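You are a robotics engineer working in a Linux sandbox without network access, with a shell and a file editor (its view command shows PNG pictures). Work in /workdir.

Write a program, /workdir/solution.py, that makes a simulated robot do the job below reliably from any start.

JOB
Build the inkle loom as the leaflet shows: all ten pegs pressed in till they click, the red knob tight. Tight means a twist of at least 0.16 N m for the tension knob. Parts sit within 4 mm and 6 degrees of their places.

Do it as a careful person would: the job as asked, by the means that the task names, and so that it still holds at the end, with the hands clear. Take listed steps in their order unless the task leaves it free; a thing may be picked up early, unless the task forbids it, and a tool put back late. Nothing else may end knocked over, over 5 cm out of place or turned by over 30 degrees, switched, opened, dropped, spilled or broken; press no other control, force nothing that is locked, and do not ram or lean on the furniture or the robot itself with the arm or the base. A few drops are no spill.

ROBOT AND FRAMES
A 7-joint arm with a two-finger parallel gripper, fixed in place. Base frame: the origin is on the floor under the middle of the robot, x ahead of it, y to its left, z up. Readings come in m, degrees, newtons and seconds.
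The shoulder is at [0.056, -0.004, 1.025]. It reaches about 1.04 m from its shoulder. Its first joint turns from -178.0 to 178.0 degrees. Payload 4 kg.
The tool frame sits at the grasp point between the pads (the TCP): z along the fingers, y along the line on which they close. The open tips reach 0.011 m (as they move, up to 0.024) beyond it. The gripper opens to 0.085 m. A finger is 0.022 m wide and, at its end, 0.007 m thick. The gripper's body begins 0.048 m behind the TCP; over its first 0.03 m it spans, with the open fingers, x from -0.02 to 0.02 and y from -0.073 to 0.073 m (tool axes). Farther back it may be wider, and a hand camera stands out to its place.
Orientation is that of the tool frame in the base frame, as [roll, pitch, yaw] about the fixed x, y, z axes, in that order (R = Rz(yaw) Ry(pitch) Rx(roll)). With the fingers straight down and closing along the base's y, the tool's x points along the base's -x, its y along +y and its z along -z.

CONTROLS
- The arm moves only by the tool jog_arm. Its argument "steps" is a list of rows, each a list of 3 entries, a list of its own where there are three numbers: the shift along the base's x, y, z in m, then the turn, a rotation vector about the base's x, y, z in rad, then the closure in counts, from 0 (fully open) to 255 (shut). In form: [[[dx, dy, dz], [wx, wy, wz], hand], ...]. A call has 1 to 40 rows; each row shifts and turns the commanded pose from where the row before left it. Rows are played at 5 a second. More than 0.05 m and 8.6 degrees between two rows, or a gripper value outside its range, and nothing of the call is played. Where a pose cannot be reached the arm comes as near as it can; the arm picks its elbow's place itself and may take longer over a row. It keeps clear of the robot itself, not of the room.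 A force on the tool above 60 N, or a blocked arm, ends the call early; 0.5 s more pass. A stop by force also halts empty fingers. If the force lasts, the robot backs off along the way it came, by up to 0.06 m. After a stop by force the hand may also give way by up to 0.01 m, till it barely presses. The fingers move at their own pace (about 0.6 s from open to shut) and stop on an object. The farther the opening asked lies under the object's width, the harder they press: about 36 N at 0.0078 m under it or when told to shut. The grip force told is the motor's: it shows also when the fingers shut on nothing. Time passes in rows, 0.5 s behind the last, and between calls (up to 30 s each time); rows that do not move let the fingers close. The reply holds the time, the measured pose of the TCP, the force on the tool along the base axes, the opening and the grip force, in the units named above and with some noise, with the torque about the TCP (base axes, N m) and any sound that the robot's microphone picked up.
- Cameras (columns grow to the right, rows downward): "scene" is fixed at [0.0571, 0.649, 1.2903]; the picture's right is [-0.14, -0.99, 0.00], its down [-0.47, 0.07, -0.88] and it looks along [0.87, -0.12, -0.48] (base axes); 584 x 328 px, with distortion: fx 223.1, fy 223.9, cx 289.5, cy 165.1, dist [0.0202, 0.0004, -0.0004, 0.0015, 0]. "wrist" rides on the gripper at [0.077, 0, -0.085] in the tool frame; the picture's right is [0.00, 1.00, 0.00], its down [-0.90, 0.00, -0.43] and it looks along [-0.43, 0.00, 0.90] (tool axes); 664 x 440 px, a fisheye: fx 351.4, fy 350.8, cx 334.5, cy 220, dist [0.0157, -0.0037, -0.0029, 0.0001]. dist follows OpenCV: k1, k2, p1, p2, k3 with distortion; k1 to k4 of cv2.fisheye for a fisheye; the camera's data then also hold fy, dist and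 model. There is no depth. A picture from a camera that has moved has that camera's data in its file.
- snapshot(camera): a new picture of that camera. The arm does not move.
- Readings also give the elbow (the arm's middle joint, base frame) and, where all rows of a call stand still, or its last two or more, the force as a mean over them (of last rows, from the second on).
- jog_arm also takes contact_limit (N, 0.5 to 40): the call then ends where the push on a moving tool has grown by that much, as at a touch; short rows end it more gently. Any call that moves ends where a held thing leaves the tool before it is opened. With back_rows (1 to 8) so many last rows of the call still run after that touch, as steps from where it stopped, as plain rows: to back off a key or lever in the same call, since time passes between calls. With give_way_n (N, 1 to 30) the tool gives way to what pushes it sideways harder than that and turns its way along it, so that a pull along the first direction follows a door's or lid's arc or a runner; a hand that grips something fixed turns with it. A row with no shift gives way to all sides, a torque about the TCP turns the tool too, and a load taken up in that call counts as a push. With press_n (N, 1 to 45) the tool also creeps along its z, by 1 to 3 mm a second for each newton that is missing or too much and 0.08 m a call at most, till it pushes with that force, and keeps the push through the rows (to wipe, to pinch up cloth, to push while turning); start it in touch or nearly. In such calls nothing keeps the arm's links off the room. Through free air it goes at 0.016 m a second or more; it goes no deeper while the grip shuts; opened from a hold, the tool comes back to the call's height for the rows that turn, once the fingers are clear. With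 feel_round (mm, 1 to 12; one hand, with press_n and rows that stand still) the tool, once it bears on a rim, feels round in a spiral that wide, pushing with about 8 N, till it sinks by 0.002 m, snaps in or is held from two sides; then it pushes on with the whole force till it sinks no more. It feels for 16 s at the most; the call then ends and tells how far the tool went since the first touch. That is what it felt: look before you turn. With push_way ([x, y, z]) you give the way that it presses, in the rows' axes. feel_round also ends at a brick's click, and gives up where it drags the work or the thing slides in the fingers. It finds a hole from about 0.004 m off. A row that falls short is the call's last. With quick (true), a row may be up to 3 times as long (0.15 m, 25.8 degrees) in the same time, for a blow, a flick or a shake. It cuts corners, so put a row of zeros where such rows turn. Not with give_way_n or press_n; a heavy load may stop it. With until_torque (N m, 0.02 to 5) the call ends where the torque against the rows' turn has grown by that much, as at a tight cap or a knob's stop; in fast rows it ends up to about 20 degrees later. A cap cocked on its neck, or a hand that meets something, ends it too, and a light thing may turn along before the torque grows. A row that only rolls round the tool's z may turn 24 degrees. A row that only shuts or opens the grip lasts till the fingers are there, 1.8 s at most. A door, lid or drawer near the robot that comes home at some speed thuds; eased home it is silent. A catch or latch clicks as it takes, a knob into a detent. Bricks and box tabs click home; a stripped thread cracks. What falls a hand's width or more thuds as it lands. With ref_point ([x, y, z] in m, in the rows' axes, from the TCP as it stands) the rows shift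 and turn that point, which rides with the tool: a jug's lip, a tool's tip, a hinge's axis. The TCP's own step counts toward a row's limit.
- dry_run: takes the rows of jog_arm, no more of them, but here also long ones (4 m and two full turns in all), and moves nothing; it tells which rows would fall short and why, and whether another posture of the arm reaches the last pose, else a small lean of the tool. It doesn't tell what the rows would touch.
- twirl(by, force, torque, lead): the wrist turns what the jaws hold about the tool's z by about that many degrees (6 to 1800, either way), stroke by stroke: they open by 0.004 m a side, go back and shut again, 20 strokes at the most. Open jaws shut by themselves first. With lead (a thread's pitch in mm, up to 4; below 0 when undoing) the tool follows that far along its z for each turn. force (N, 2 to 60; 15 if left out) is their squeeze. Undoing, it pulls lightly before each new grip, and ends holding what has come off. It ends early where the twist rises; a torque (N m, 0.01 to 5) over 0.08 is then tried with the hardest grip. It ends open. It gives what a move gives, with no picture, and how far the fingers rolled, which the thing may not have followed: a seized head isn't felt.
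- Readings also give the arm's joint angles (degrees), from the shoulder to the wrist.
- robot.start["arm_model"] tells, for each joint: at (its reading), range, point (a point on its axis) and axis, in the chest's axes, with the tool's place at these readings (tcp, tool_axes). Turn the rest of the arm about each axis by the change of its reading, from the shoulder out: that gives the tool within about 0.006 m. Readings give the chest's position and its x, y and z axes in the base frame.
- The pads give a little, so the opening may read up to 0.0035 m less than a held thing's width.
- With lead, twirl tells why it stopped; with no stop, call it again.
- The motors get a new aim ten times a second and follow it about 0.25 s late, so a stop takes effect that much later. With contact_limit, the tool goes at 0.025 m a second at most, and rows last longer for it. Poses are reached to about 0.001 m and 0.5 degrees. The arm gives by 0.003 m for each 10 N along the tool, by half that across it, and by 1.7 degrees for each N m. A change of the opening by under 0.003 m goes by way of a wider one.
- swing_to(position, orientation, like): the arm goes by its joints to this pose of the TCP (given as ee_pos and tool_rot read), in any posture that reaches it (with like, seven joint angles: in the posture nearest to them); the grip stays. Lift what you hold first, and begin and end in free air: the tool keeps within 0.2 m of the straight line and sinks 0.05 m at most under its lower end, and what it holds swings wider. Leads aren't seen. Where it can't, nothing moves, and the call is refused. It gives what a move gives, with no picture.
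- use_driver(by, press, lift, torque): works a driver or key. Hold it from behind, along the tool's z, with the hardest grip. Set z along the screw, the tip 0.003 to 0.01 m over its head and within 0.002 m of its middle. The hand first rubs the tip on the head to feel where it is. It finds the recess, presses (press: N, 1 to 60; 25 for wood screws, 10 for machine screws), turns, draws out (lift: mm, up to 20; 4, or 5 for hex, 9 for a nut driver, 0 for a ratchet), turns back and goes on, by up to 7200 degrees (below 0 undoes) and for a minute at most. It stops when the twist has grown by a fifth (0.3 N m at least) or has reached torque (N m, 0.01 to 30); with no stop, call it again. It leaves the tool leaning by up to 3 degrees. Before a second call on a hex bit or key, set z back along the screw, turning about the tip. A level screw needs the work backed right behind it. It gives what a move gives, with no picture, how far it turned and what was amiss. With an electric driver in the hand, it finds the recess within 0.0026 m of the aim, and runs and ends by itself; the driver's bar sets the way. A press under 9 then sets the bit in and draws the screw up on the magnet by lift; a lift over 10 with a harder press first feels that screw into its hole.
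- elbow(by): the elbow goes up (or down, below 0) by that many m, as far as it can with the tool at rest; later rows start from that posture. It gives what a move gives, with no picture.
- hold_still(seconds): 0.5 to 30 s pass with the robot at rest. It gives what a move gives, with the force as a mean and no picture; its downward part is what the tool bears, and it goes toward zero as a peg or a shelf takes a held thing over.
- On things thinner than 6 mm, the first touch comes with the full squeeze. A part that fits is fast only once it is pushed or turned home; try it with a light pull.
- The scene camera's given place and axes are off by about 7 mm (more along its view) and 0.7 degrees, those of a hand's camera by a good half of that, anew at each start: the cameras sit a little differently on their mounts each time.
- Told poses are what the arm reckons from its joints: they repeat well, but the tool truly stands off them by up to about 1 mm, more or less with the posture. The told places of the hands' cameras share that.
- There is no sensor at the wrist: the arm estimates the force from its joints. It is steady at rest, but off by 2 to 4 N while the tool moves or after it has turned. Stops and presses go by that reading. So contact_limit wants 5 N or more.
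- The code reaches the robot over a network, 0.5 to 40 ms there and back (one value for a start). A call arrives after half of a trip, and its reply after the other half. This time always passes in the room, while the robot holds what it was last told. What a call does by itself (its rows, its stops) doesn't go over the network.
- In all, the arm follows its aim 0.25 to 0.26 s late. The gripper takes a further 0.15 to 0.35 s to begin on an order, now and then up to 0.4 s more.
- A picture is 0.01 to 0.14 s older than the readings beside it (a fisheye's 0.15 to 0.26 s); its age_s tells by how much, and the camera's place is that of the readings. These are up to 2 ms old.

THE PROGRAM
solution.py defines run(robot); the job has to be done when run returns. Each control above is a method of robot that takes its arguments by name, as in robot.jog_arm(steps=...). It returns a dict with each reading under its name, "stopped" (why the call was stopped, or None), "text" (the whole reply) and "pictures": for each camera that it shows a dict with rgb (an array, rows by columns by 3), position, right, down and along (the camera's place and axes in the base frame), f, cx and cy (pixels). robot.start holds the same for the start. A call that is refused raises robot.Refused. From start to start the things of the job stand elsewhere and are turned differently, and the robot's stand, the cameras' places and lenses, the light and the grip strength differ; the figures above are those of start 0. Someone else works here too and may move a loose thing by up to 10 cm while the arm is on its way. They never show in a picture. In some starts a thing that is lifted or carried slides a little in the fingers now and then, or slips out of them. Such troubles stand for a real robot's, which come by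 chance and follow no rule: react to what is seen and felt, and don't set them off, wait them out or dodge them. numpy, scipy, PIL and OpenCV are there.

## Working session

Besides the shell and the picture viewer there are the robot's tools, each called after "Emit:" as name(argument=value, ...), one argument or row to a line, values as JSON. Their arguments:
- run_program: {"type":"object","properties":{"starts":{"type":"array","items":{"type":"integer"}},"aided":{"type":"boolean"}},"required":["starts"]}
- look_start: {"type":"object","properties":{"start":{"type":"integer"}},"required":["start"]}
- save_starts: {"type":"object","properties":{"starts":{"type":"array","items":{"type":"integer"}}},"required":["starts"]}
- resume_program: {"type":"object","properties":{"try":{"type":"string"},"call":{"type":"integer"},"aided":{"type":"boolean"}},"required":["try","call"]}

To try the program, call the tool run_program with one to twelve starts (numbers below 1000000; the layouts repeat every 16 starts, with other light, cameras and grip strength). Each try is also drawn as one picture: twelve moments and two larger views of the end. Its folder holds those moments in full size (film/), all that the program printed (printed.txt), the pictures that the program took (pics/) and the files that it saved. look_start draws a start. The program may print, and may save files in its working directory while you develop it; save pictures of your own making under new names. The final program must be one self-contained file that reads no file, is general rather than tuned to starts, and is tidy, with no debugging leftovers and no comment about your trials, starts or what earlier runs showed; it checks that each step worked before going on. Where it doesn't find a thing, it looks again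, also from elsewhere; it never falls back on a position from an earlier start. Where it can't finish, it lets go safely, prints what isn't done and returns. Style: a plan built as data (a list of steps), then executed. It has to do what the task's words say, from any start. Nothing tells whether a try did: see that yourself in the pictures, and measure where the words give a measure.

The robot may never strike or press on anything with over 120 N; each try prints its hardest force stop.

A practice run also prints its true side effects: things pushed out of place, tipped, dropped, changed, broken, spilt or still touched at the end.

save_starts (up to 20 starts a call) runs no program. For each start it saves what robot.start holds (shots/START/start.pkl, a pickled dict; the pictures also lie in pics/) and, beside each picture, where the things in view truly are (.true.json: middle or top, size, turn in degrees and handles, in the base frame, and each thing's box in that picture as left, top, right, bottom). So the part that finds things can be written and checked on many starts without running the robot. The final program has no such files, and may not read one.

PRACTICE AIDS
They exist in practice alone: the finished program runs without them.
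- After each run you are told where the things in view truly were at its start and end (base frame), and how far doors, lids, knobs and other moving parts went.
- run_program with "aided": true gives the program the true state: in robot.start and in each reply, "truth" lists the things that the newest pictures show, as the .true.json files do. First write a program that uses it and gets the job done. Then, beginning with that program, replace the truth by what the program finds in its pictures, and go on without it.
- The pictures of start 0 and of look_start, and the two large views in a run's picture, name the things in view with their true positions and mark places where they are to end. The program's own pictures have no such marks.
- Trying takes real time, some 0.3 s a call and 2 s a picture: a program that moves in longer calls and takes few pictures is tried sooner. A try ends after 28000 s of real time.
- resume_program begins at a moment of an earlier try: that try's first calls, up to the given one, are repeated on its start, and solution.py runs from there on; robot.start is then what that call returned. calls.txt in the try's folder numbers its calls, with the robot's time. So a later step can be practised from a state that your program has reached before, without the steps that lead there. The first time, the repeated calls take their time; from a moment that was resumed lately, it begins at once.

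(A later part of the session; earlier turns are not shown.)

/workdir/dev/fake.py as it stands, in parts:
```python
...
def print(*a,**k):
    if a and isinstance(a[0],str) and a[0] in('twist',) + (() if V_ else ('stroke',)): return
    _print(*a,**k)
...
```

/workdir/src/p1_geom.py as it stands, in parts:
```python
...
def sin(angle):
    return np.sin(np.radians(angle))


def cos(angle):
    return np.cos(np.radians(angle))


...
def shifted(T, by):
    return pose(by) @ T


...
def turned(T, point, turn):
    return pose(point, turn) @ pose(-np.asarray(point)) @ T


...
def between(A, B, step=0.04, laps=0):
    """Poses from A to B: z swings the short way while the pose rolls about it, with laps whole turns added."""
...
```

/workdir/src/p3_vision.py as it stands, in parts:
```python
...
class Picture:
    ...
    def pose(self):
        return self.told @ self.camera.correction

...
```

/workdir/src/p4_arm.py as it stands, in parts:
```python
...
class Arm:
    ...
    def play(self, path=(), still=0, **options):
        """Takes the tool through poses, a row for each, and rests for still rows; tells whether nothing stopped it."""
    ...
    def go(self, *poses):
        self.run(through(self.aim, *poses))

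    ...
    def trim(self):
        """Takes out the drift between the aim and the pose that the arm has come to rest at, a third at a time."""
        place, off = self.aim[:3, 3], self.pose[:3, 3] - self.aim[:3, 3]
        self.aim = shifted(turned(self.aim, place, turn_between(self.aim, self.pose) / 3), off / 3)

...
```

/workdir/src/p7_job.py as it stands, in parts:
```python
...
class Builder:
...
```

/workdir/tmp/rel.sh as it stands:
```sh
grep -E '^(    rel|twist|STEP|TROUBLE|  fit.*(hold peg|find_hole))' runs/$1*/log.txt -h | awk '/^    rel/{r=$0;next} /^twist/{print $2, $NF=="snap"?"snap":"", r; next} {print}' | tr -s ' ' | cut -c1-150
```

```bash
cd /workdir && cat src/p5_scout.py src/p6_plan.py && cat dev/build.py && ls dev tmp runs
```

```text
# ---------------------------------------------------------------- finding things

BENCH_HEIGHTS = np.arange(0.64, 0.90, 0.03)
REST_HEIGHT = {"tall post": POST_FACE, "medium post": POST_FACE, "short post": POST_FACE,
               "block": 0.011, "washer": 0.001, "knob": 0.008, "peg": 0.007}
PEG_COUNT = sum(len(peg_holes(name)) for name in POST_LENGTH)


def middle_of(name):
    corners = np.concatenate(shape_of(name).boxes)
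    return (corners.min(0) + corners.max(0)) / 2


def guesses(kind, T):
    """The poses that a part may have when it looks like T from above."""
    turns = [0 * Z]
    if kind == "knob":
        turns += [np.array([cos(way), sin(way), 0]) * tilt for way in range(0, 360, 45) for tilt in (45, 90)]
    if kind == "peg":
        turns += [Z * 180]
    if kind in POST_LENGTH:
        turns += [Y * 20, Y * -20, Z * 180]
    return [T @ turned(np.eye(4), middle_of(kind), turn) for turn in turns]


def levelled(name, T):
    """The pose laid flat, if it is as flat as the camera can tell."""
    if tilt_of(T) > (2 if name in POST_LENGTH else 5):
        return T
    return frame(carry(T, middle_of(name)), Z, T[:3, 0]) @ pose(-middle_of(name))


class Scout:
    """Keeps the room up to date with the wrist camera."""

    def __init__(self, pilot):
        self.pilot, self.arm, self.room = pilot, pilot.arm, pilot.room
        self.views, self.surveys = [], 0

    def green_middle(self, picture):
        """The middle of the green that a picture shows on the bench, or None."""
        xs = np.arange(-1.1, 1.1, 0.01)
        ground = np.stack(np.broadcast_arrays(xs[None], xs[:, None], BENCH_HEIGHTS.mean()), -1)
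        pixels = picture.project(ground)
        green = greenish(resample(picture.rgb, pixels)) & (resample(picture.free, pixels) > 0.9)
        count, labels, sizes, _ = cv2.connectedComponentsWithStats(green.astype(np.uint8))
        if count < 2 or sizes[1:, 4].max() < 150:
            return None
        return ground[labels == 1 + sizes[1:, 4].argmax()].mean(0)

    def glimpse_base(self):
        """Looks down from high up, wherever green shows and then round the robot, till the base is in view."""
        ahead = self.arm.outward(self.arm.pose[:3, 3]) * 0.65 + Z * BENCH_HEIGHTS.mean()
        picture = self.arm.first_picture
        for turn in (0, 0, 40, -40, 80, -80, 130, -130):
            at = self.green_middle(picture)
            if at is None or turn:
                at = carry(pose(turn=Z * turn), ahead)
            picture = self.pilot.look(at, 0.47, ahead=15)
            spots = [spot("base", [picture], np.r_[at[:2], z], 0.45, count=1)[0] for z in BENCH_HEIGHTS]
            score, T = max(spots, key=lambda s: s[0])
            found = fit(SHAPES["base"], T, [picture], (0.02, 0.02, 0.03, 0.01, 0.01, 4), (14, 8, 4, 2, 1))
            if score > 0.6 and found.support > 0.5:
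                return found.pose
        raise Trouble("the base is nowhere to be seen")

    def find_base(self):
        """Finds the base and, from pictures all round it, how the camera sits."""
        self.room.base = self.glimpse_base()
        self.room.lay_out(self.room.base @ pose((0, -0.05, -BASE_HEIGHT)))
        at = self.room.base[:3, 3]
        pictures = [self.pilot.look(at, *view) for view in (
            (0.34, 0, 0, 0), (0.22, -20, 0, 90), (0.22, 0, 25, 0), (0.22, 20, 0, -90), (0.22, 0, -8, 0))]
        found = fit(SHAPES["base"], self.room.base, pictures, (0.02, 0.02, 0.02, 0.01, 0.01, 3),
                    (20, 14, 8, 4, 2, 1, 1), calibrate=True)
        if found.support < 0.6:
            self.arm.camera.correction = np.eye(4)
            raise Trouble("the base does not show clearly")
        self.room.base = found.pose
        self.room.lay_out(fit(SHAPES["mat"], found.pose @ pose((0, -0.05, -BASE_HEIGHT)), pictures,
                              (0.02, 0.02, 1e-5, 0.01, 0.01, 2), (14, 8, 4, 2)).pose)

    def check_base(self, picture, *others):
        """Follows the base if it has slid, or has been moved within the picture."""
        room, level = self.room, self.room.mat[2, 3] + BASE_HEIGHT

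        def refit(start):
            start = frame(np.r_[start[:2, 3], level], Z, start[:3, 0] * np.sign(start[:3, 0] @ room.base[:3, 0]))
            hiding = replace(room, base=start).things("base") + list(others)
            return fit(SHAPES["base"], start, [picture], (0.004, 0.004, 0.0007, 0.15, 0.15, 2), (10, 4, 2, 1), hiding)

        found = refit(room.base)
        if found.support < 0.75:
            starts = [room.base @ pose((x, y, 0), Z * turn)
                      for x in (-0.005, 0.005) for y in (0, 0.007, 0.014) for turn in (-6, -2, 2, 6)]
            starts += [T for _, T in spot("base", [picture], np.r_[room.base[:2, 3], level], 0.35, count=1)]
            found = max([found, *map(refit, starts)], key=lambda f: f.support * np.sqrt(f.count))
        if found.support < 0.55:
            raise Trouble("the base is not where it was")
        room.base = found.pose

    def recognise(self, kind, pictures, around, span, others, count=1):
        """The poses of up to count parts of a kind that lie round about a point, on the mat or near its level."""
        level, found = self.room.mat[2, 3] + REST_HEIGHT[kind], []
        spots = [s for rise in (0, BASE_HEIGHT)
                 for s in spot(kind, pictures, np.r_[around[:2], level + rise], span, others, count + 1)]
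        for score, T in sorted(spots, key=lambda s: -s[0]):
            centre = carry(T, middle_of(kind))
            if score < 0.35 or len(found) == count:
                break
            if all(norm((carry(F, middle_of(kind)) - centre)[:2]) > 0.014 for F in found):
                best = max((fit(SHAPES[kind], guess, pictures, (0.01, 0.01, 0.01, 8, 8, 6), (12, 6, 3, 1), others,
                                pose(middle_of(kind))) for guess in guesses(kind, T)), key=lambda f: f.support)
                if best.support > 0.55:
                    found.append(levelled(kind, best.pose))
        return found

    def survey(self):
        """Looks over the whole mat, each time from somewhere else, and notes the loose parts."""
        room, sway = self.room, (0, 1, -1, 2, -2)[self.surveys % 5]
        pictures = [self.pilot.look(carry(room.mat, (x + 0.03 * sway, -0.05, 0)), 0.34, 8 * sway)
                    for x in (0.34, 0.17, 0, -0.18, -0.36)]
        room.loose, self.views = {}, []
        for kind in REST_HEIGHT:
            count = (PEG_COUNT if kind == "peg" else 1) - sum(kind_of(name) == kind for name in room.fitted)
            found = self.recognise(kind, pictures, room.mat[:3, 3], 0.58, room.things(), count) if count else []
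            room.loose.update({f"peg {i}" if kind == "peg" else kind: T for i, T in enumerate(found)})
        if not self.surveys:
            room.note_cradles()
        self.surveys += 1

    def locate(self, name):
        """Finds just where a loose part lies, from two sides; looks over the whole mat if it has gone."""
        room = self.room
        for again in range(4):
            if again:
                self.survey()
            if name in room.loose:
                at = carry(room.loose[name], middle_of(name))
                distance, stance = 0.25 if name in POST_LENGTH else 0.21, (25, 180) if kind_of(name) == "peg" else ()
                self.views = [self.pilot.look(at, distance, aside, *stance) for aside in (-17, 17)]
                found = self.recognise(kind_of(name), self.views, at, 0.2, room.things(name))
                if found:
                    room.loose[name] = found[0]
                    return
        raise Trouble(f"the {kind_of(name)} is nowhere to be seen")

    def confirm(self, name):
        """Checks from above that a located part is still there, and refines its pose."""
        shape, T, others, picture = shape_of(name), self.room.loose[name], self.room.things(name), self.arm.picture()
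        slack, about = (0.002, 0.002, 0.002, 2, 2, 2), pose(middle_of(name))
        T = levelled(name, fit(shape, T, self.views + [picture], slack, (4, 2, 1), others, about).pose)
        now = fit(shape, T, [picture], (0.001, 0.001, 0.0002, 0.1, 0.1, 1), (4, 2, 1), others, about)
        if now.support < 0.5:
            self.views = []
            raise Trouble(f"the {kind_of(name)} has moved")
        self.room.loose[name] = now.pose

    def check_hold(self, name, hold, picture):
        """Measures how the held part sits between the fingers, and notes that in the hold."""
        pads = hold.tool @ pose(Z * 0.016)
        found = fit(shape_of(name), picture.tool @ inv(hold.tool), [picture], (0.003, 0.0002, 0.002, 0.3, 3, 0.3),
                    (10, 4, 2, 1), about=pads)
        if found.support < 0.45:
            raise Trouble(f"the {kind_of(name)} has shifted in the fingers")
        hold.tool = inv(found.pose) @ picture.tool

    def find_hole(self, hole, held):
        """Looks along the held peg at a hole; tells how far along the base it is from its place."""
        start = self.room.base @ hole @ pose(turn=X * 90)
        slack = (0.003, 0.0001, 0.003, 0.1, 0.1, 0.1)
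        found = fit(SHAPES["hole"], start, [self.arm.picture()], slack, (12, 6, 3, 1), [held])
        if found.support < 0.45 or found.count < 12:
            raise Trouble("the hole is not where it should be")
        return carry(inv(start), found.pose[:3, 3])[0]

    def check_seat(self, name, seat):
        """Checks that a part that has been let go sits where it belongs on the base."""
        picture, room = self.arm.picture(), self.room
        self.check_base(picture, (shape_of(name), room.base @ seat))
        found = fit(shape_of(name), room.base @ seat, [picture], (0.002, 0.002, 0.002, 2, 2, 2), (6, 3, 1), room.things(name))
        off = inv(room.base @ seat) @ found.pose
        if found.support < 0.45 or norm(off[:3, 3]) > 0.003 or norm(turn_between(np.eye(4), off)) > 5:
            if name not in room.fitted:
                room.loose[name] = found.pose
            raise Trouble(f"the {kind_of(name)} does not sit in its place")
        room.fitted[name] = seat


# ---------------------------------------------------------------- choosing how to carry a part

HOVER = 0.07


@dataclass(eq=False)
class Hold:
    """A way to grip a part: the tool's pose in the part's frame, the width gripped and the opening to come with."""
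    tool: np.ndarray
    width: float
    opening: float
    cost: float


@dataclass(eq=False)
class Goal:
    """Where a part is to go, the shift from there to where it comes from, and poses it passes while being worked."""
    pose: np.ndarray
    lead: np.ndarray
    work: list = field(default_factory=list)
    cost: float = 0


def make_hold(point, heading, tilt, floor, width, play, cost):
    """A hold about a point of a level part; the fingers lean by tilt towards the heading and reach down to floor."""
    ahead = np.array([cos(heading), sin(heading), 0])
    z = ahead * sin(tilt) - Z * cos(tilt)
    depth = (-floor - 0.011 * abs(sin(tilt))) / cos(tilt) - fingertip(width)
    return Hold(frame(np.r_[point, 0] + z * depth, z, ahead), width, min(FULLY_OPEN, width + play), cost)


def holds_of(kind):
    """The holds with which a part can be moved; the cheaper, the surer."""
    if kind == "block":
        return [make_hold((0 if lengthwise else -0.004, 0), 90 * lengthwise + way, tilt, -0.0065,
                          0.066 if lengthwise else 0.034, 0.022, abs(tilt) + 10 * lengthwise + 5 * (tilt < 0))
                for lengthwise in (0, 1) for way in (0, 180) for tilt in (0, 12, -12, 24, -24)]
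    if kind == "washer":
        return [make_hold((0, 0), heading, tilt, floor - 0.011 * sin(tilt), 0.028, 0.018, 2 * tilt + cost)
                for heading in range(0, 360, 10) for tilt in (0, 8, 16) for floor, cost in ((-0.003, 0), (0, 60))]
    if kind == "knob":
        return [make_hold((0, 0), heading, tilt, floor, 0.031, 0.020, 2 * abs(tilt) + cost + 50 * (tilt < 0))
                for heading in range(0, 360, 15) for tilt in (0, 10, 20, 35, -35)
                for floor, cost in ((-0.0065, 0), (-0.003, 60))]
    if kind == "peg":
        return [make_hold((0, -0.039), heading, tilt, floor, 0.014, 0.012, extra + cost)
                for heading, tilt, extra in ((270, -15, 0), (270, -7, 20), (270, -25, 30), (270, 15, 200), (90, -15, 200))
                for floor, cost in ((-0.0095, 0), (-0.0055, 60))]
    length = POST_LENGTH[kind]
    return [make_hold((0, y), heading, tilt, floor, 0.040, 0.020, abs(tilt) / 2 + 300 * abs(y - length / 2) + cost)
            for y in np.linspace(0.025, length - 0.025, 5) for heading in (90, 270)
            for tilt in (0, 15, -15, 30, 45) for floor, cost in ((-0.006, 0), (-0.0025, 20))]


def fitting_holds(kind):
    """The holds with which a part can be put in its place."""
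    if kind in POST_LENGTH:
        y = min(POST_LENGTH[kind] - 0.022, 0.11)
        return [make_hold((0, y), 270, tilt, floor, 0.040, 0.020, abs(tilt - 45) + cost)
                for tilt in (45, 37, 52) for floor, cost in ((-0.006, 0), (-0.0025, 20))]
    return [hold for hold in holds_of(kind) if hold.cost < 200 and (kind != "knob" or tilt_of(hold.tool) > 155)]


class Planner:
    def __init__(self, pilot):
        self.pilot, self.arm, self.room, self.kinematics = pilot, pilot.arm, pilot.room, pilot.kinematics

    def fits_in(self, name, T, hold):
        """Whether the hand can come to a hold on a part at T, and leave it."""
        tool = T @ hold.tool
        way = [backed(tool, distance) for distance in (0, 0.015, 0.035, HOVER)]
        return (min(map(self.kinematics.ease, (tool, way[-1], shifted(tool, Z * 0.06)))) > 7
                and self.room.gap(way, hand_points(hold.opening), name) > 0.0005
                and self.room.gap(way[:1], hand_points(hold.width), name) > 0.0005)

    def load(self, name, tool):
        return carry(inv(tool), shape_of(name).points())

    def work_path(self, goal, tool):
        return through(*(T @ tool for T in [shifted(goal.pose, goal.lead), goal.pose] + goal.work))

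    def choose(self, name, T, holds, goals):
        """The best hold and goal for a part at T, with the tool's path from above the part on; or None."""
        holds = [hold for hold in holds if self.fits_in(name, T, hold)]

        def cost(pair):
            hold, goal = pair
            turns = norm(turn_between(self.arm.pose, T @ hold.tool)) + norm(turn_between(T, goal.pose))
            return hold.cost + goal.cost + turns / 15

        tries = dict.fromkeys(holds, 0)
        for hold, goal in sorted(itertools.product(holds, goals), key=cost):
            tools = [place @ hold.tool for place in [shifted(goal.pose, goal.lead)] + goal.work]
            if tries[hold] > 2 or min(map(self.kinematics.ease, tools)) < 7 or not self.fits_in(name, goal.pose, hold):
                continue
            grasp = T @ hold.tool
            hover, lifted = backed(grasp, HOVER), shifted(grasp, Z * 0.06)
            points = np.vstack([hand_points(hold.width), self.load(name, hold.tool)])
            for route in itertools.islice(self.pilot.routes(lifted, tools[0], points, name), 5):
                path = through(hover, grasp, lifted) + route + self.work_path(goal, hold.tool)
                if self.kinematics.follow(self.kinematics.postures(hover), path).min(0).max() > 6:
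                    return hold, goal, path
            tries[hold] += 1
            if sum(tries.values()) > 30:
                break
        return None

    def free_places(self, name, hold):
        """Goals on the mat where a part can be laid down and then be taken with a hold."""
        room, tool, middle = self.room, hold.tool, middle_of(name)
        points = shape_of(name).points() * (1, 1, 0)
        borne = middle + (points - middle) * (0.6 if name in POST_LENGTH else 1.5)

        def cost(T):
            facing = angle_between(T[:3, :3] @ tool[:3, 2], self.arm.outward(T[:3, 3]))
            distance = norm(carry(T, middle) - room.base[:3, 3])
            return max(0, 30 - self.kinematics.ease(T @ tool)) + facing / 3 + 30 * distance

        def on_mat(T):
            return (np.abs(carry(inv(room.mat) @ T, borne)[:, :2]) < np.array(MAT_SIZE[:2]) / 2).all()

        def free(goal):
            return room.gap([goal.pose], points, name, "mat", "table") > 0.012 and self.fits_in(name, goal.pose, hold)

        goals, level = [], max(REST_HEIGHT[kind_of(name)], 0.0008 - carry(tool, hand_points(hold.width))[:, 2].min())
        for yaw in range(0, 360, 30):
            places = [room.mat @ pose((x, y, level), Z * yaw) @ pose(-middle)
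                      for x in np.arange(-0.16, 0.4, 0.04) for y in np.arange(-0.13, 0.1, 0.04)]
            ranked = sorted((Goal(T, Z * 0.05, cost=cost(T)) for T in filter(on_mat, places)), key=lambda g: g.cost)
            goals += itertools.islice(filter(free, ranked), 4)
        return goals

    def turning_hold(self, T):
        """The hold on the knob at T that lets the hand turn farthest about the stud, and how far either way."""
        out = T[:3, :3].T @ self.arm.outward(T[:3, 3])
        best = None, 0
        for tilt in (0, 10, 20, 30):
            hold = make_hold((0, 0), np.degrees(np.arctan2(out[1], out[0])), tilt, -0.0065, 0.031, 0.020, 0)
            angles, joints = np.arange(0, 161, 8), self.kinematics.postures(T @ hold.tool)[0]
            good = np.full(len(angles), self.fits_in("knob", T, hold))
            for way in (1, -1):
                path = [T @ pose(turn=Z * way * angle) @ hold.tool for angle in angles]
                good &= self.kinematics.follow(joints, path)[:, 0] > 10
                good &= [self.kinematics.ease(P) > 10 and self.room.gap([P], WRIST_POINTS) > 0.01 for P in path]
            sweep = angles[np.logical_and.accumulate(good)].max(initial=0)
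            best = max(best, (hold, sweep), key=lambda pair: pair[1])
        if best[1] < 16:
            raise Trouble("the hand has no room to turn the knob")
        return best
"""build.py final | build.py dev [resume=state.pkl] [steps='lambda P,i: P[i:]'] [extra=file]"""
import sys,glob
src=''.join(open(f).read() for f in sorted(glob.glob('/workdir/src/p*.py')))
o=dict(a.split('=',1) for a in sys.argv[2:])
if sys.argv[1]=='dev':
    src+=open('/workdir/dev/harness.py').read()
    src+='RESUME = %r\nSTEPS = lambda P, i: %s\n'%(o.get('resume') and '/workdir/runs/'+o['resume'],o.get('steps','P[i:]'))
    if 'extra' in o: src+=open(o['extra']).read()
compile(src,'solution.py','exec'); open('/workdir/solution.py','w').write(src); print(len(src.split('\n')),'lines')
dev:
build.py
data.py
ed.py
explore_head.py
fake.py
geo.py
harness.py
kin_test.py
mech_head.py
mech_post.py
mont.py
pinv_test.py
replay.py
survey.py
vis.py

runs:
002_start1
003_start1
004_start1
005_start1
006_start13
007_start13
008_start13
009_start13
010_start13
011_start13
012_start0
012_start10
012_start14
012_start4
013_start0
013_start10
013_start14
013_start4
014_start10
015_start0
015_start12
015_start14
015_start4
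015_start7
015_start8
016_start13
017_start13
018_start13
019_start13
020_start13
020_start16
020_start26
021_start13
022_start13
022_start16
022_start26
023_start10
023_start13
023_start26
024_start26
025_start26
026_start26
027_start29
027_start32
027_start42
028_start26
029_start26

tmp:
a.png
a.py
b.png
b.py
e.py
f.py
f1.txt
f2.txt
g.py
m.png
m2.png
m_scene0.png
m_scene1.png
m_scene2.png
m_scene3.png
m_wrist0.png
m_wrist1.png
m_wrist2.png
m_wrist3.png
rel.sh
src_bak_025
tw.py
x_knob.py
x_knob2.py
x_servo.py
x_top.py
x_z.py
```

```bash
cd /workdir && cat src/p1_geom.py src/p2_parts.py && cat dev/harness.py
```

```text
# ---------------------------------------------------------------- geometry

X, Y, Z = np.eye(3)


def unit(a):
    a = np.asarray(a, float)
    return a / (norm(a, axis=-1, keepdims=True) + 1e-12)


def sin(angle):
    return np.sin(np.radians(angle))


def cos(angle):
    return np.cos(np.radians(angle))


def pose(place=(0, 0, 0), turn=(0, 0, 0)):
    """The pose at a place, turned by a rotation vector."""
    T = np.eye(4)
    T[:3, :3] = Rotation.from_rotvec(np.array(turn, float), degrees=True).as_matrix()
    T[:3, 3] = place
    return T


def frame(place, z, x):
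    """The pose at a place with the given z axis and its x axis as near to x as it can be."""
    z = unit(z)
    x = unit(x - z * (x @ z))
    T = pose(place)
    T[:3, :3] = np.array([x, np.cross(z, x), z]).T
    return T


def shifted(T, by):
    return pose(by) @ T


def backed(T, distance):
    """The pose drawn back along its own z."""
    return T @ pose(-Z * distance)


def turned(T, point, turn):
    return pose(point, turn) @ pose(-np.asarray(point)) @ T


def carry(T, points):
    return np.asarray(points, float) @ T[:3, :3].T + T[:3, 3]


def turn_between(A, B):
    return Rotation.from_matrix(B[:3, :3] @ A[:3, :3].T).as_rotvec(degrees=True)


def angle_between(a, b):
    return np.degrees(np.arccos(np.clip(unit(a) @ unit(b), -1, 1)))


def tilt_of(T):
    return angle_between(T[:3, 2], Z)


def between(A, B, step=0.04, laps=0):
    """Poses from A to B: z swings the short way while the pose rolls about it, with laps whole turns added."""
    swing = unit(np.cross(A[:3, 2], B[:3, 2])) * angle_between(A[:3, 2], B[:3, 2])
    x = pose(turn=swing)[:3, :3] @ A[:3, 0]
    roll = np.degrees(np.arctan2(-x @ B[:3, 1], x @ B[:3, 0])) + 360 * laps
    way = B[:3, 3] - A[:3, 3]
    n = int(np.ceil(max(norm(way) / step, np.hypot(norm(swing), roll) / 8, 1)))
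    t = np.arange(1, n + 1)[:, None] / n
    poses = np.tile(np.eye(4), (n, 1, 1))
    poses[:, :3, :3] = (Rotation.from_rotvec(swing * t, degrees=True).as_matrix() @ A[:3, :3]
                        @ Rotation.from_rotvec(Z * roll * t, degrees=True).as_matrix())
    poses[:, :3, 3] = A[:3, 3] + way * t
    return list(poses)


def through(*poses, step=0.04):
    return [T for A, B in zip(poses, poses[1:]) for T in between(A, B, step)]


class Kinematics:
    """Tells where the joints go, so that moves can be chosen that keep off their limits."""

    SWIVELS = np.array([0, 20, -20, 40, -40, 60, -60])

    def __init__(self, start):
        model = start["arm_model"]
        self.points = np.array(model["point"]) + start["chest position"]
        self.axes, self.at, self.limits = unit(model["axis"]), np.array(model["at"]), np.array(model["range"])
        self.tool = pose(np.add(model["tcp"], start["chest position"]))
        self.tool[:3, :3] = np.transpose(model["tool_axes"])
        self.shoulder = np.r_[self.points[0, :2], self.points[1, 2]]
        self.upper, self.fore, self.hand = norm(
            np.diff([self.shoulder, self.points[3], self.points[5], self.tool[:3, 3]], axis=0), axis=-1)

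    def forward(self, joints):
        """The tool's poses and Jacobians for rows of joint angles."""
        chain, points, axes = np.tile(np.eye(4), (len(joints), 1, 1)), [], []
        turns = Rotation.from_rotvec(((joints - self.at)[..., None] * self.axes).reshape(-1, 3), degrees=True)
        links = np.tile(np.eye(4), (len(joints), 7, 1, 1))
        links[..., :3, :3] = turns.as_matrix().reshape(-1, 7, 3, 3)
        links[..., :3, 3] = self.points - (links[..., :3, :3] @ self.points[..., None])[..., 0]
        for i in range(7):
            points.append(chain[:, :3, :3] @ self.points[i] + chain[:, :3, 3])
            axes.append(chain[:, :3, :3] @ self.axes[i])
            chain = chain @ links[:, i]
        tools, points, axes = chain @ self.tool, np.stack(points, 1), np.stack(axes, 1)
        return tools, np.concatenate([np.cross(axes, tools[:, None, :3, 3] - points), axes], -1).transpose(0, 2, 1)

    def postures(self, T):
        """Joint angles that give a pose, for several swivels of the elbow."""
        swivel = self.SWIVELS[:, None]
        wrist = T[:3, 3] - self.hand * T[:3, 2] - self.shoulder
        line, span = unit(wrist), np.clip(norm(wrist), 0.15, self.upper + self.fore - 1e-5)
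        foot = (self.upper ** 2 - self.fore ** 2 + span ** 2) / (2 * span)
        side = unit(np.cross(Z, line))
        out = cos(swivel) * np.cross(line, side) + sin(swivel) * side
        elbow = foot * line + np.sqrt(self.upper ** 2 - foot ** 2) * out
        upper, fore = unit(elbow), unit(span * line - elbow)
        hinge, level = unit(np.cross(upper, fore)), unit(np.cross(Z, upper))
        M = np.stack([np.cross(hinge, fore), hinge, fore], -2) @ (T[:3, :3] * [-1, -1, 1])
        return np.degrees(np.stack([
            np.arctan2(upper[:, 1], upper[:, 0]), np.arccos(upper[:, 2]),
            np.arctan2((hinge * np.cross(level, upper)).sum(-1), (hinge * level).sum(-1)),
            np.arccos((upper * fore).sum(-1)), -np.arctan2(M[:, 1, 2], M[:, 0, 2]),
            np.arccos(np.clip(M[:, 2, 2], -1, 1)), -np.arctan2(M[:, 2, 1], -M[:, 2, 0])], -1))

    def margin(self, joints):
        """The degrees that joint angles keep from their limits, from a stretched arm and from a low elbow."""
        room = np.minimum(joints - self.limits[:, 0], self.limits[:, 1] + (0, 0, 0, 3, 0, 0, 0) - joints).min(-1)
        return np.minimum(room, np.minimum(joints[..., 3] - 14, 105 - np.abs(joints[..., 1])))

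    def ease(self, T):
        return self.margin(self.postures(T)).max()

    def follow(self, joints, path):
        """The margins along a path, as pose by posture, when the joints move as little as they can."""
        joints, margins = np.array(joints, float, ndmin=2), []
        for T in path:
            before = joints.copy()
            for share in (0.5, 1):
                tools, J = self.forward(joints)
                turn = np.cross(tools[:, :3, :3], T[:3, :3], axis=-2).sum(-1) / 2
                error = np.c_[T[:3, 3] - tools[:, :3, 3], turn][..., None] * share
                Jt = J.transpose(0, 2, 1)
                joints += np.degrees(Jt @ np.linalg.solve(J @ Jt + 1e-5 * np.eye(6), error))[..., 0]
            margins.append(np.minimum(self.margin(joints), 2 * (32 - np.abs(joints - before).max(-1))))
        return np.array(margins)


# ---------------------------------------------------------------- the kit, as drawn in the leaflet

MAT_SIZE = (0.860, 0.330, 0.011)
BASE_HEIGHT = 0.034
STUD = np.array([0.046, 0.020, 0.032])
MORTISE_X = {"short post": -0.135, "tall post": -0.050, "medium post": 0.135}
MORTISE_Y = 0.020
MORTISE_DEPTH = 0.026
POST_LENGTH = {"short post": 0.114, "medium post": 0.154, "tall post": 0.234}
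POST_FACE = 0.0075
TENON = 0.011
KNOB_LOBES = 12


def peg_holes(name):
    """How far each hole of a post is from its foot."""
    return np.arange(0.056, POST_LENGTH[name], 0.040)


def rectangle(x0, x1, y0, y1):
    return np.array([(x0, y0), (x1, y0), (x1, y1), (x0, y1)])


def arc(x, y, radius, start=0, end=360, pieces=24):
    angles = np.linspace(start, end, pieces + 1)[:pieces + (end - start < 360)]
    return np.stack([x + radius * cos(angles), y + radius * sin(angles)], -1)


def box_points(low, high, pitch):
    """Points spread over the faces of a box."""
    axes = [np.linspace(a, b, int(np.ceil((b - a) / pitch)) + 1) for a, b in zip(low, high)]
    points = np.stack(np.meshgrid(*axes), -1).reshape(-1, 3)
    return points[(np.isclose(points, low) | np.isclose(points, high)).any(-1)]


class Shape:
    """A part in its own frame: edges for the camera to match and boxes that hide things and take up room.

    An edge point is a row of place, direction, the two face normals beside it and whether a dark hole lies beyond.
    """

    def __init__(self, pitch, round_about=None, rough=0):
        self.pitch, self.round_about, self.rough = pitch, round_about, rough
        self.edges = self.outlines = np.zeros((0, 13))
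        self.rods, self.boxes = [], []

    def line(self, a, b, face, side, dark=0):
        n = max(1, round(norm(b - a) / self.pitch))
        rows = [np.r_[a + (b - a) * (i + 0.5) / n, unit(b - a), face, side, dark] for i in range(n)]
        self.edges = np.vstack([self.edges, rows])

    def ring(self, outline, z, face=Z, walled=True, dark=0, place=np.eye(4)):
        """A flat outline, given anticlockwise. Where it is walled, it also shows when only its wall is in view."""
        corners = carry(place, np.c_[outline, np.full(len(outline), z)])
        up, face = place[:3, 2], place[:3, :3] @ face
        for a, b in zip(corners, np.roll(corners, -1, 0)):
            wall = unit(np.cross(b - a, up))
            self.line(*((b, a) if dark else (a, b)), face, wall if walled else face, dark)
        return self

    def hole(self, outline, z, face=Z, dark=1):
        return self.ring(outline, z, face, walled=False, dark=dark)

    def prism(self, outline, low, high):
        return self.ring(outline, high).ring(outline, low, -Z).box((*outline.min(0), low), (*outline.max(0), high))

    def rod(self, a, b, radius, solid=True):
        a, b = np.array(a, float), np.array(b, float)
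        self.rods.append((a, b, radius))
        girth = radius * (1 - np.abs(unit(b - a)))
        return self.box(np.minimum(a, b) - girth, np.maximum(a, b) + girth) if solid else self

    def chamfer(self, end, out, radius, size):
        """The chamfered end of a rod, which shows in outline only."""
        for angle in np.arange(0, 360, 10):
            wall, along, _ = (frame(end, out, X) @ pose(turn=Z * angle))[:3, :3].T
            slope = unit(wall + out)
            self.outlines = np.vstack([self.outlines, np.r_[end + wall * (radius - size), along, out, slope, 0],
                                       np.r_[end + wall * radius - out * size, along, slope, wall, 0]])
        return self

    def box(self, low, high):
        self.boxes.append((np.array(low, float), np.array(high, float)))
        return self

    def points(self):
        return np.vstack([box_points(low, high, 0.008) for low, high in self.boxes])

    def seen_from(self, eye):
        """The edge points that face an eye, given in the part's frame, with the outlines of the rods."""

        def facing(rows):
            return (unit(eye - rows[:, None, :3]) * rows[:, 6:12].reshape(-1, 2, 3)).sum(-1)

        rows = [self.edges[facing(self.edges).max(-1) > 0.08], self.outlines[facing(self.outlines).prod(-1) < 0]]
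        for a, b, radius in self.rods:
            along = unit(b - a)
            to_eye = eye - a - along * ((eye - a) @ along)
            lean = radius / max(norm(to_eye), radius)
            for hand in (-1, 1):
                out = unit(to_eye) * lean + hand * np.cross(along, unit(to_eye)) * np.sqrt(1 - lean ** 2)
                spots = np.linspace(a, b, round(norm(b - a) / self.pitch) + 2)[1:-1] + out * radius
                rows.append(np.c_[spots, np.tile(np.r_[along, out, out, 0], (len(spots), 1))])
        rows = np.vstack(rows)
        return rows[~self.hides(eye, rows[:, :3], 0.0025)]

    def hides(self, eye, points, inset):
        """Which points lie behind the part, its boxes made smaller by inset."""
        hidden = np.zeros(len(points), bool)
        way = points - eye + 1e-9
        for low, high in self.boxes:
            cut = np.minimum(inset, (high - low) / 2.2)
            a, b = (low + cut - eye) / way, (high - cut - eye) / way
            enter, leave = np.minimum(a, b).max(-1), np.maximum(a, b).min(-1)
            hidden |= (enter < leave) & (enter < 1) & (leave > 0)
        return hidden


def make_shapes():
    """The mat and the base have their origin on top, a post at its foot and a peg at its shoulder."""
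    shapes = {"mat": Shape(0.012).ring(rectangle(*np.outer(MAT_SIZE[:2], (-0.5, 0.5)).ravel()), 0, walled=False)}
    base = shapes["base"] = Shape(0.003).prism(rectangle(-0.175, 0.175, -0.05, 0.05), -BASE_HEIGHT, -0.001)
    base.pitch = 0.0012
    for x in MORTISE_X.values():
        base.hole(rectangle(x - 0.0201, x + 0.0201, MORTISE_Y - 0.0075, MORTISE_Y + 0.0075), 0)
    base.box(STUD * (1, 1, 0) - (0.004, 0.004, 0), STUD + (0.004, 0.004, 0))
    block = shapes["block"] = Shape(0.002).prism(rectangle(-0.033, 0.033, -0.017, 0.017), -0.011, 0.011)
    block.rod((0.022, -0.017, 0), (0.022, -0.076, 0), 0.007).chamfer((0.022, -0.077, 0), -Y, 0.007, 0.0013)
    block.pitch = 0.001
    for way in (1, -1):
        block.hole(rectangle(-0.0095, 0.0095, -0.0045, 0.0045), 0.011 * way, Z * way)
    shapes["washer"] = Shape(0.002, round_about=2).prism(arc(0, 0, 0.014, pieces=40), -0.001, 0.001)
    shapes["knob"] = Shape(0.002, round_about=2, rough=0.0007).prism(arc(0, 0, 0.0155, pieces=40), -0.008, 0.008)
    shapes["knob"].rod(-0.008 * Z, 0.008 * Z, 0.0157, solid=False)
    for way in (1, -1):
        shapes["washer"].ring(arc(0, 0, 0.0045), 0.001 * way, Z * way, walled=False)
        shapes["knob"].hole(arc(0, 0, 0.004), 0.008 * way, Z * way, dark=0)
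        shapes["knob"].ring(arc(0, 0, 0.0065), 0.008 * way, Z * way, walled=False)
    for name, length in POST_LENGTH.items():
        outline = np.vstack([[(-0.02, 0), (0.02, 0)], arc(0.01, length - 0.01, 0.01, 0, 90, 4),
                             arc(-0.01, length - 0.01, 0.01, 90, 180, 4)])
        shapes[name] = Shape(0.002).prism(outline, -POST_FACE, POST_FACE)
        for y in peg_holes(name):
            shapes[name].hole(arc(0, y, 0.0055), POST_FACE)
    shapes["hole"] = Shape(0.001, round_about=2).hole(arc(0, 0, 0.0055), 0)
    peg = shapes["peg"] = Shape(0.0015, round_about=1)
    peg.rod(-0.069 * Y, 0 * Y, 0.0073).chamfer(-0.070 * Y, -Y, 0.0073, 0.0013)
    peg.rod(0.003 * Y, 0.010 * Y, 0.0048).chamfer(TENON * Y, Y, 0.0048, 0.001)
    return shapes


SHAPES = make_shapes()
PLINTH = Shape(1).box((-0.006, -0.020, -0.009), (0.006, 0.020, -0.001))
RACK = Shape(1).box((-0.02, -0.066, -0.012), (0.02, -0.057, -0.001)).box((-0.02, -0.016, -0.012), (0.02, -0.007, -0.001))
FULLY_OPEN = 0.0853


def fingertip(width):
    """How far the fingertips reach beyond the tool's origin at an opening."""
    return np.sqrt(0.0575 ** 2 - (width / 2 - 0.0055) ** 2) - 0.033


def finger_boxes(width):
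    """The gripper at an opening, as boxes in the tool's frame."""
    pad, tip = width / 2, fingertip(width)
    one_side = [((-0.011, pad, tip - 0.0375), (0.011, pad + 0.0075, tip)),
                ((-0.0135, pad, tip - 0.045), (0.0135, pad + 0.017, tip - 0.022)),
                ((-0.0195, pad, tip - 0.062), (0.0195, pad + 0.031, tip - 0.042)),
                ((-0.0195, 0, -0.095), (0.0195, max(0.064, pad + 0.031), -0.050))]
    mirrored = [((x0, -y1, z0), (x1, -y0, z1)) for (x0, y0, z0), (x1, y1, z1) in one_side]
    return [(np.array(low), np.array(high)) for low, high in one_side + mirrored]


WRIST_POINTS = np.vstack([box_points(low, high, 0.013) for low, high in [
    ((-0.053, -0.040, -0.140), (0.040, 0.040, -0.070)),
    ((0.040, -0.025, -0.150), (0.097, 0.025, -0.073)),
    ((-0.046, -0.046, -0.350), (0.046, 0.046, -0.140))]])


def hand_points(width):
    return np.vstack([WRIST_POINTS] + [box_points(low, high, 0.008) for low, high in finger_boxes(width)])



# ======================= development harness (not part of the final program)
import sys, pickle, time, traceback, inspect
sys.stdout = open('log.txt', 'w', buffering=1)
np.set_printoptions(precision=1, suppress=True, linewidth=220)
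_U = np.array([1, -1, 0]) / 2 ** .5; _V = np.array([1, 1, 0]) / 2 ** .5
uvz = lambda x: np.array([x @ _U, x @ _V, x[2]])
D = dict(calls=0, pics=0, truth=[], trace=[], t=0, seen={})
_TN = {'block': 'tension block', 'washer': 'brass washer', 'knob': 'tension knob', 'peg': 'warp peg', 'base': 'loom base'}
_MID = {'block': (0, -0.030, 0), 'peg': (0, -0.0295, 0), 'base': (0, 0, 0), 'mat': (0, 0, 0), 'hole': (0, 0, 0)}
class Logged:
    def __init__(s, robot): s.r = robot; s.start = robot.start; s.Refused = robot.Refused
    def __getattr__(s, name):
        def call(**kw):
            t0 = D['t']
            try: r = getattr(s.r, name)(**kw)
            except s.Refused as e:
                D['calls'] += 1; print('    REFUSED', name, e); raise
            D['calls'] += 1; D['t'] = r.get('time', t0); D['now'] = r.get('truth', [])
            if name == 'snapshot':
                D['pics'] += 1; D['truth'] = r.get('truth', [])
            else:
                opts = {k: v for k, v in kw.items() if k not in ('steps', 'position', 'orientation')}
                who = [f.function for f in inspect.stack(0)[1:7] if f.function not in ('play', 'run', 'go', 'call', '<lambda>')][:2]
                if who[0] != 'picture' or r['stopped']:
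                    print('    c%d t%.1f %s %s n%d' % (D['calls'], D['t'], name if name != 'jog_arm' else '', '<'.join(who), len(kw.get('steps', []))), opts or '', uvz(np.array(r['ee_pos'])) * 1000, 'F', uvz(np.array(r.get('mean force', r['force']))), 'w%.1f' % (r['grip_width'] * 1000), 'q', np.round(r['joint angles']).astype(int), r.get('heard', ''), (r['stopped'] or '')[:90], 'SHORT ' + r['text'].split('out of reach')[1][:200] if 'out of reach' in r['text'] else '')
            return r
        return call
_picture = Arm.picture
def picture(self):
    before = self.aim; p = _picture(self); print('    pic', D['pics'], 'off', uvz(self.pose[:3, 3] - before[:3, 3]) * 1000, '%.2f' % norm(turn_between(before, self.pose))); p.id = D['pics']; p.truth = D['truth']
    D['trace'].append(('pic', p.id, p.tool, p.width, p.truth)); return p
Arm.picture = picture
def _err(kind, T, truth):
    c = carry(T, _MID[kind] if kind in _MID else middle_of(kind))
    ts = [t for t in truth if t['name'] == _TN.get(kind, kind)]
    if not ts: return ''
    t = min(ts, key=lambda t: norm(c - t['centre']))
    return 'err %s yaw %.1f/%.0f tilt %.1f/%.0f' % (uvz(c - t['centre']) * 1000, np.degrees(np.arctan2(T[1, 0], T[0, 0])), t['yaw'], tilt_of(T), t['tilt'])
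_KIND = {id(v): k for k, v in SHAPES.items()}
_fit = fit
def fit(shape, start, pictures, slack, reaches=(8, 4, 2, 1), others=(), about=np.eye(4), calibrate=False):
    before = pictures[0].camera.correction.copy()
    f = _fit(shape, start, pictures, slack, reaches, others, about, calibrate)
    who = sys._getframe(1).f_code.co_name; kind = _KIND[id(shape)]
    D['trace'].append(('fit', who, kind, start, [p.id for p in pictures], slack, reaches, [(_KIND[id(s)], T) for s, T in others], about, calibrate, before, f.pose, f.support))
    if who != '<genexpr>':
        m = inv(start) @ f.pose
        print('  fit#%d' % (len(D['trace']) - 1), who, kind, [p.id for p in pictures], 'sup %.2f n%d' % (f.support, f.count), 'moved', uvz(carry(f.pose, about[:3, 3]) - carry(start, about[:3, 3])) * 1000, turn_between(np.eye(4), m), _err(kind, f.pose, pictures[-1].truth) if kind != 'base' else 'at %s yaw %.2f' % (uvz(f.pose[:3, 3]) * 1000, np.degrees(np.arctan2(f.pose[1, 0], f.pose[0, 0]))))
    if calibrate: print('  correction', pictures[0].camera.correction[:3, 3] * 1000, turn_between(np.eye(4), pictures[0].camera.correction) * 10)
    return f
_recognise = Scout.recognise
def recognise(self, kind, pictures, around, span, others, count=1):
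    t0 = time.process_time(); found = _recognise(self, kind, pictures, around, span, others, count)
    D['trace'].append(('recognise', kind, [p.id for p in pictures], around, span, [(_KIND[id(s)], T) for s, T in others], count, self.room.mat, pictures[0].camera.correction, found))
    print('  recognise#%d' % (len(D['trace']) - 1), kind, [p.id for p in pictures], len(found), 'of', count, 'cpu %.1f' % (time.process_time() - t0))
    for T in found:
        sup = [e[-1] for e in D['trace'] if e[0] == 'fit' and e[-2] is T]
        print('      ', carry(inv(self.room.base) @ T, middle_of(kind)) * 1000, 'sup %.2f' % sup[0] if sup else '', _err(kind, T, [t for p in pictures for t in p.truth]))
    return found
Scout.recognise = recognise
_pick = Builder.pick
def pick(self, name, hold, path):
    print('  pick', name, 'tilt', round(180 - tilt_of(hold.tool)), 'w', hold.width, 'cost', round(hold.cost)); _pick(self, name, hold, path)
Builder.pick = pick
_trim = Arm.trim
def trim(self):
    _trim(self)
    if sys._getframe(1).f_code.co_name != 'twist_in' or not D['now']: return
    b = D['builder']; c = carry(b.in_hand()[1], (0, -0.0295, 0)); pegs = [t for t in D['now'] if t['name'] == 'warp peg']; posts = [t for t in D['now'] if t['name'].endswith('post')]
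    if not pegs or not posts: return
    me = min(pegs, key=lambda t: norm(c - t['centre'])); post = min(posts, key=lambda t: abs((c - t['centre']) @ _U))
    L = carry(inv(b.room.base), [t['centre'] for t in pegs if t is not me] + [np.zeros(3)]) * 1000; m = carry(inv(b.room.base), me['centre']) * 1000
    P = L[(np.abs(L[:, 0] - m[0]) < 20) & (L[:, 2] > 10)]; P = P[np.argsort(-P[:, 2])]; p = carry(inv(b.room.base), post['centre']) * 1000; lean = 90 - post['tilt']
    if len(P) > 1: slope, hole = np.polyfit(np.round((m[2] - P[:, 2]) / 40), P, 1); lean = np.degrees(-slope[1] / 40)
    else: hole = p + (0, -37 + (m[2] - p[2]) * sin(lean), m[2] - p[2])
    print('    rel left', hole - m, 'lean %.1f' % lean, 'tilt', me['tilt'], 'post', p, 'bel', carry(inv(b.room.base), c) * 1000 - m)
Arm.trim = trim
def _save(b):
    for k, (s, T) in b.room.fixtures.items(): pass
    return dict(base=b.room.base, mat=b.room.mat, loose=dict(b.room.loose), fitted=dict(b.room.fitted), fixtures={k: (s.boxes, T) for k, (s, T) in b.room.fixtures.items()}, correction=b.arm.camera.correction, green=b.arm.camera.green, surveys=b.scout.surveys, opening=b.arm.opening, held=b.held, aim=b.arm.aim, wound=b.wound, hold=b.hold and vars(b.hold))
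def _load(b, s):
    b.room.base, b.room.mat, b.room.loose, b.room.fitted = s['base'], s['mat'], s['loose'], s['fitted']
    for k, (boxes, T) in s['fixtures'].items():
        sh = Shape(1); sh.boxes = boxes; b.room.fixtures[k] = sh, T
    b.arm.camera.correction, b.arm.camera.green, b.scout.surveys, b.arm.opening, b.held = s['correction'], s['green'], s['surveys'], s['opening'], s['held']
    b.wound = s.get('wound', 0)
    b.hold = s['hold'] and Hold(**s['hold'])
    if b.held: b.pilot.load = b.planner.load(b.held, b.hold.tool)
_attempt = attempt
def attempt(builder, step, refusal):
    D['builder'] = builder; D['step'] = FULL_PLAN.index(step) if step in FULL_PLAN else -1
    pickle.dump(dict(_save(builder), step=FULL_PLAN.index(step) if step in FULL_PLAN else -1, start=D['start']), open('state_%d.pkl' % D['calls'], 'wb'))
    print('STEP', FULL_PLAN.index(step) if step in FULL_PLAN else -1, step.words, 'call', D['calls'], 't', D['t'], 'cpu %.0f' % time.process_time())
    return _attempt(builder, step, refusal)
_tinit = Trouble.__init__
def _trouble(self, *a):
    _tinit(self, *a); print('TROUBLE', 'c%d' % D['calls'], 'p%d' % D['pics'], *a)
Trouble.__init__ = _trouble
FULL_PLAN = list(PLAN)
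def mark(b, step=-1):
    pickle.dump(dict(_save(b), step=step, start=D['start']), open('state_%d.pkl' % D['calls'], 'wb')); print('MARK call', D['calls'])
_run = run
def run(robot):
    global PLAN
    r = Logged(robot); D['start'] = robot.start
    if RESUME:
        st = pickle.load(open(RESUME, 'rb')); D['start'] = st['start']; D['calls'] = int(RESUME.split('_')[-1][:-4])
        r.start = st['start']; _init = Builder.__init__
        def init(self, rb):
            _init(self, rb); _load(self, st); self.arm.aim = st.get('aim', self.arm.aim); self.arm.play(still=1); self.arm.aim = st.get('aim', self.arm.pose)
        Builder.__init__ = init
    PLAN = STEPS(FULL_PLAN, st['step'] if RESUME else 0)
    try: _run(r)
    except Exception: traceback.print_exc(file=sys.stdout)
    finally:
        print('END t', D['t'], 'calls', D['calls'], 'pics', D['pics'], 'cpu %.0f' % time.process_time())
        pickle.dump(D['trace'], open('trace.pkl', 'wb'))
        if 'builder' in D: mark(D['builder'], D['step'] + 1)
        L = open('log.txt').read().split('\n')
        sys.stdout = sys.__stdout__
        print('\n'.join(l[:170] for l in L if l.startswith(('TROUBLE', 'END', 'Not done', 'The loom', 'Traceback')) or 'Error' in l or 'REFUSED' in l))
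```

```bash
cd /workdir && bash tmp/rel.sh 028 | head -50; ls runs/029_start26/pics | tail -8
```

```text
STEP 14 press peg 5 into the tall post call 336 t 492.2 cpu 0
 fit#9 check_hold peg [4] sup 0.70 n54 moved [0.1 0.2 0.3] [-0.2 -0. 0.1] err [-0.4 0.3 0.1] yaw -45.6/-46 tilt 2.1/88
 fit#12 find_hole hole [5] sup 1.00 n18 moved [ 0.1 -4. -0. ] [0. 0. 0.] 
-20.8 rel left [-1.9 10.2 -4.5] lean -0.8 tilt 91 post [-50.2 19.2 91.2] bel [ 0.2 0.5 -0. ]
-17.7 rel left [-0.4 9.5 -3. ] lean -0.1 tilt 91 post [-50.9 19.9 91.2] bel [ 0.4 -0. -0.3]
-15.0 rel left [-0.4 8.8 -1.5] lean 0.6 tilt 90 post [-49.5 21.3 91.2] bel [-0.1 -0.3 0.6]
-12.5 rel left [-0.1 9.2 -1. ] lean 1.3 tilt 90 post [-49.5 22.7 91.2] bel [ 0.2 -0.1 0.2]
-10.3 rel left [ 0.3 8.1 -1. ] lean 1.7 tilt 90 post [-49.5 22.7 91.2] bel [-0. 0.2 -0.3]
-8.4 rel left [-0.4 7.4 -1.5] lean 1.9 tilt 90 post [-48.8 23.4 91.2] bel [-0.7 0.2 -0.3]
-6.7 rel left [ 0.3 5.3 -0.5] lean 1.7 tilt 90 post [-49.5 22.7 91.2] bel [0.3 0.7 0.6]
-5.2 rel left [ 0.3 3.9 -0.5] lean 1.9 tilt 90 post [-49.5 24.1 91.2] bel [-0.4 -0.2 0.5]
-3.8 rel left [-0. 2.8 -1. ] lean 2.0 tilt 90 post [-49.5 24.1 92.2] bel [ 0. -0.5 -0.3]
-2.6 rel left [ 0.3 3.9 -0. ] lean 2.3 tilt 90 post [-49.5 24.1 92.2] bel [-0. 0.2 -0.1]
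-1.5 rel left [ 0.3 3.2 -0. ] lean 2.7 tilt 90 post [-49.5 25.6 92.2] bel [-0.4 -0.2 0.3]
-0.6 rel left [ 0.3 3.2 -0. ] lean 2.7 tilt 89 post [-49.5 25.6 92.2] bel [-0. 0.4 0.2]
0.3 rel left [-0. 3.5 -0. ] lean 3.0 tilt 89 post [-50.2 26.3 92.2] bel [-0.3 0.4 0.5]
1.0 rel left [-0.4 3.2 1. ] lean 3.3 tilt 89 post [-49.5 27. 92.2] bel [-0.2 -0.1 0.7]
1.7 rel left [-0.7 2.8 -0. ] lean 3.3 tilt 89 post [-49.5 27. 92.2] bel [ 0.1 -0.4 -0.2]
2.3 rel left [-0. 3.5 -0.5] lean 3.3 tilt 89 post [-50.3 27.7 92.2] bel [0.1 0.2 0.1]
2.8 rel left [ 0.3 3.2 -0.5] lean 3.3 tilt 89 post [-48.8 27.7 92.2] bel [-0.2 0. 0.2]
3.3 rel left [ 1. 3.2 -0. ] lean 4.0 tilt 89 post [-49.6 28.4 92.2] bel [ 0.3 -0.1 0. ]
3.7 rel left [ 1. 3.2 -0. ] lean 3.9 tilt 89 post [-49.6 28.4 92.2] bel [ 0.5 0.2 -0.1]
4.1 rel left [-0. 4.2 -0. ] lean 4.3 tilt 88 post [-49.6 28.4 92.2] bel [0.1 0.5 0.4]
4.4 rel left [-1.1 3.2 -1. ] lean 4.0 tilt 88 post [-49.6 28.4 92.2] bel [-0.2 -0.1 -0.4]
4.7 rel left [-1.1 3.2 -1. ] lean 4.0 tilt 88 post [-49.6 28.4 92.2] bel [-0.4 -0.2 -0.3]
4.9 rel left [ 0.3 2.5 -0. ] lean 3.7 tilt 88 post [-49.6 29.8 92.2] bel [ 0.1 -0.2 -0.3]
5.2 rel left [-0. 4.2 -0. ] lean 4.4 tilt 88 post [-48.9 29.1 92.2] bel [ 0. 0.4 -0.2]
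5.4 rel left [ 1. 3.2 -0.5] lean 4.0 tilt 88 post [-49.6 29.8 93.2] bel [ 0.4 0. -0. ]
5.6 rel left [ 1. 3.2 -0.5] lean 4.0 tilt 88 post [-49.6 29.8 93.2] bel [0.1 0.2 0.2]
5.7 rel left [-0.4 3.2 -0.5] lean 3.9 tilt 88 post [-49.6 29.8 93.2] bel [-0.2 0.2 0.2]
5.9 rel left [-0. 2.8 -0. ] lean 4.4 tilt 88 post [-49.6 29.8 93.2] bel [-0.2 -0.5 0.1]
6.0 rel left [ 0.3 2.5 -0.5] lean 3.9 tilt 88 post [-49.6 29.8 93.2] bel [ 0.1 -0.1 0.4]
6.1 rel left [-0. 2.8 -0. ] lean 4.3 tilt 88 post [-49.6 29.8 93.2] bel [ 0.2 -0.7 0.7]
6.2 rel left [-0.7 3.5 -0. ] lean 4.3 tilt 88 post [-49.6 29.8 93.2] bel [-0.2 0.3 0.5]
2.8 rel left [-0.7 2.8 -0.5] lean 3.4 tilt 89 post [-49.6 28.4 92.2] bel [-0.3 -0.5 0.4]
-0.6 rel left [-0. 2.8 -0.5] lean 2.4 tilt 89 post [-49.5 27. 92.2] bel [0.1 0. 0.6]
-4.0 rel left [ 0.3 2.5 -0.5] lean 1.7 tilt 90 post [-50.2 24.8 91.2] bel [-0.1 -0. 0.8]
-7.4 rel left [ 0.7 4.2 -0. ] lean 1.0 tilt 90 post [-49.5 24.1 91.2] bel [0.3 0.1 0.4]
-10.7 rel left [-0. 4.2 -1. ] lean -0.1 tilt 90 post [-49.5 22.7 92.2] bel [-0.1 -0.8 0.6]
-14.1 rel left [-0.4 6. -2. ] lean -0.4 tilt 90 post [-49.5 21.3 92.2] bel [-0.4 -0.1 0.2]
-17.5 rel left [-0.1 5.7 -1. ] lean -1.4 tilt 90 post [-48.8 19.2 92.2] bel [ 0. -0.7 0.8]
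-20.9 rel left [ 2.4 9.6 -2. ] lean -1.2 tilt 90 post [-48.1 19.9 91.2] bel [-0.2 -0.6 -0.1]
-24.3 rel left [-1.5 12.7 -2. ] lean -1.5 tilt 89 post [-50.2 19.2 91.2] bel [-0.3 -0.1 0.7]
388_wrist.json
388_wrist.png
395_wrist.json
395_wrist.png
398_wrist.json
398_wrist.png
399_scene.json
399_scene.png
```

```bash
cd /workdir && cat > tmp/x_top.py <<'EOF'
def twist_in(self,seat,give):
    arm,base=self.arm,self.room.base
    arm.robot.snapshot(camera='scene')
    def at(d,dx=0,dz=0,tw=0,pitch=0,yaw=0):
        peg=shifted(seat,(dx/1000,give+d/1000,dz/1000)); peg=turned(peg,peg[:3,3],(pitch,0,yaw))
        return base@peg@pose(turn=Y*tw)@self.hold.tool
    tri=np.array((1,2,1,0,-1,-2,-1,0))/2; ph=np.arange(45,361,45)
    def cyc(path,**k):
        arm.play(between(arm.aim,path[0])+path[1:] if not k else path,**k)
    arm.go(at(-26)); arm.heard=''
    for d0,d1 in [(-26,-22),(-22,-19),(-19,-15),(-15,-11),(-11,-7),(-7,-4),(-4,-2)]:
        cyc([at(d0+(d1-d0)*(i+1)/8,0.9*cos(p),0.9*sin(p),15*t) for i,(p,t) in enumerate(zip(ph,tri))]); arm.trim(); print('twist',d1,arm.heard)
    for d,dz,pitch,n in SEQ:
        for k in range(n):
            cyc([at(d,0,dz,15*t,pitch) for p,t in zip(ph,tri)]); arm.trim(); print('twist','d%g,z%g,p%g,F%s'%(d,dz,pitch,str((arm.force@base[:3,:3]).round(1)).replace(' ','_')),arm.heard)
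            if 'snap' in arm.heard: return True
    raise KeyError
Builder.twist_in=twist_in
SEQ=[(1,0,0,3),(1,-2,0,4),(1,-4,0,4),(1,-6,0,4),(1,-8,0,4),(1,-10,0,4)]
EOF
python3 dev/build.py dev resume=023_start26/state_335.pkl steps='P[i:i+1]' extra=tmp/x_top.py
```

```text
1645 lines
```

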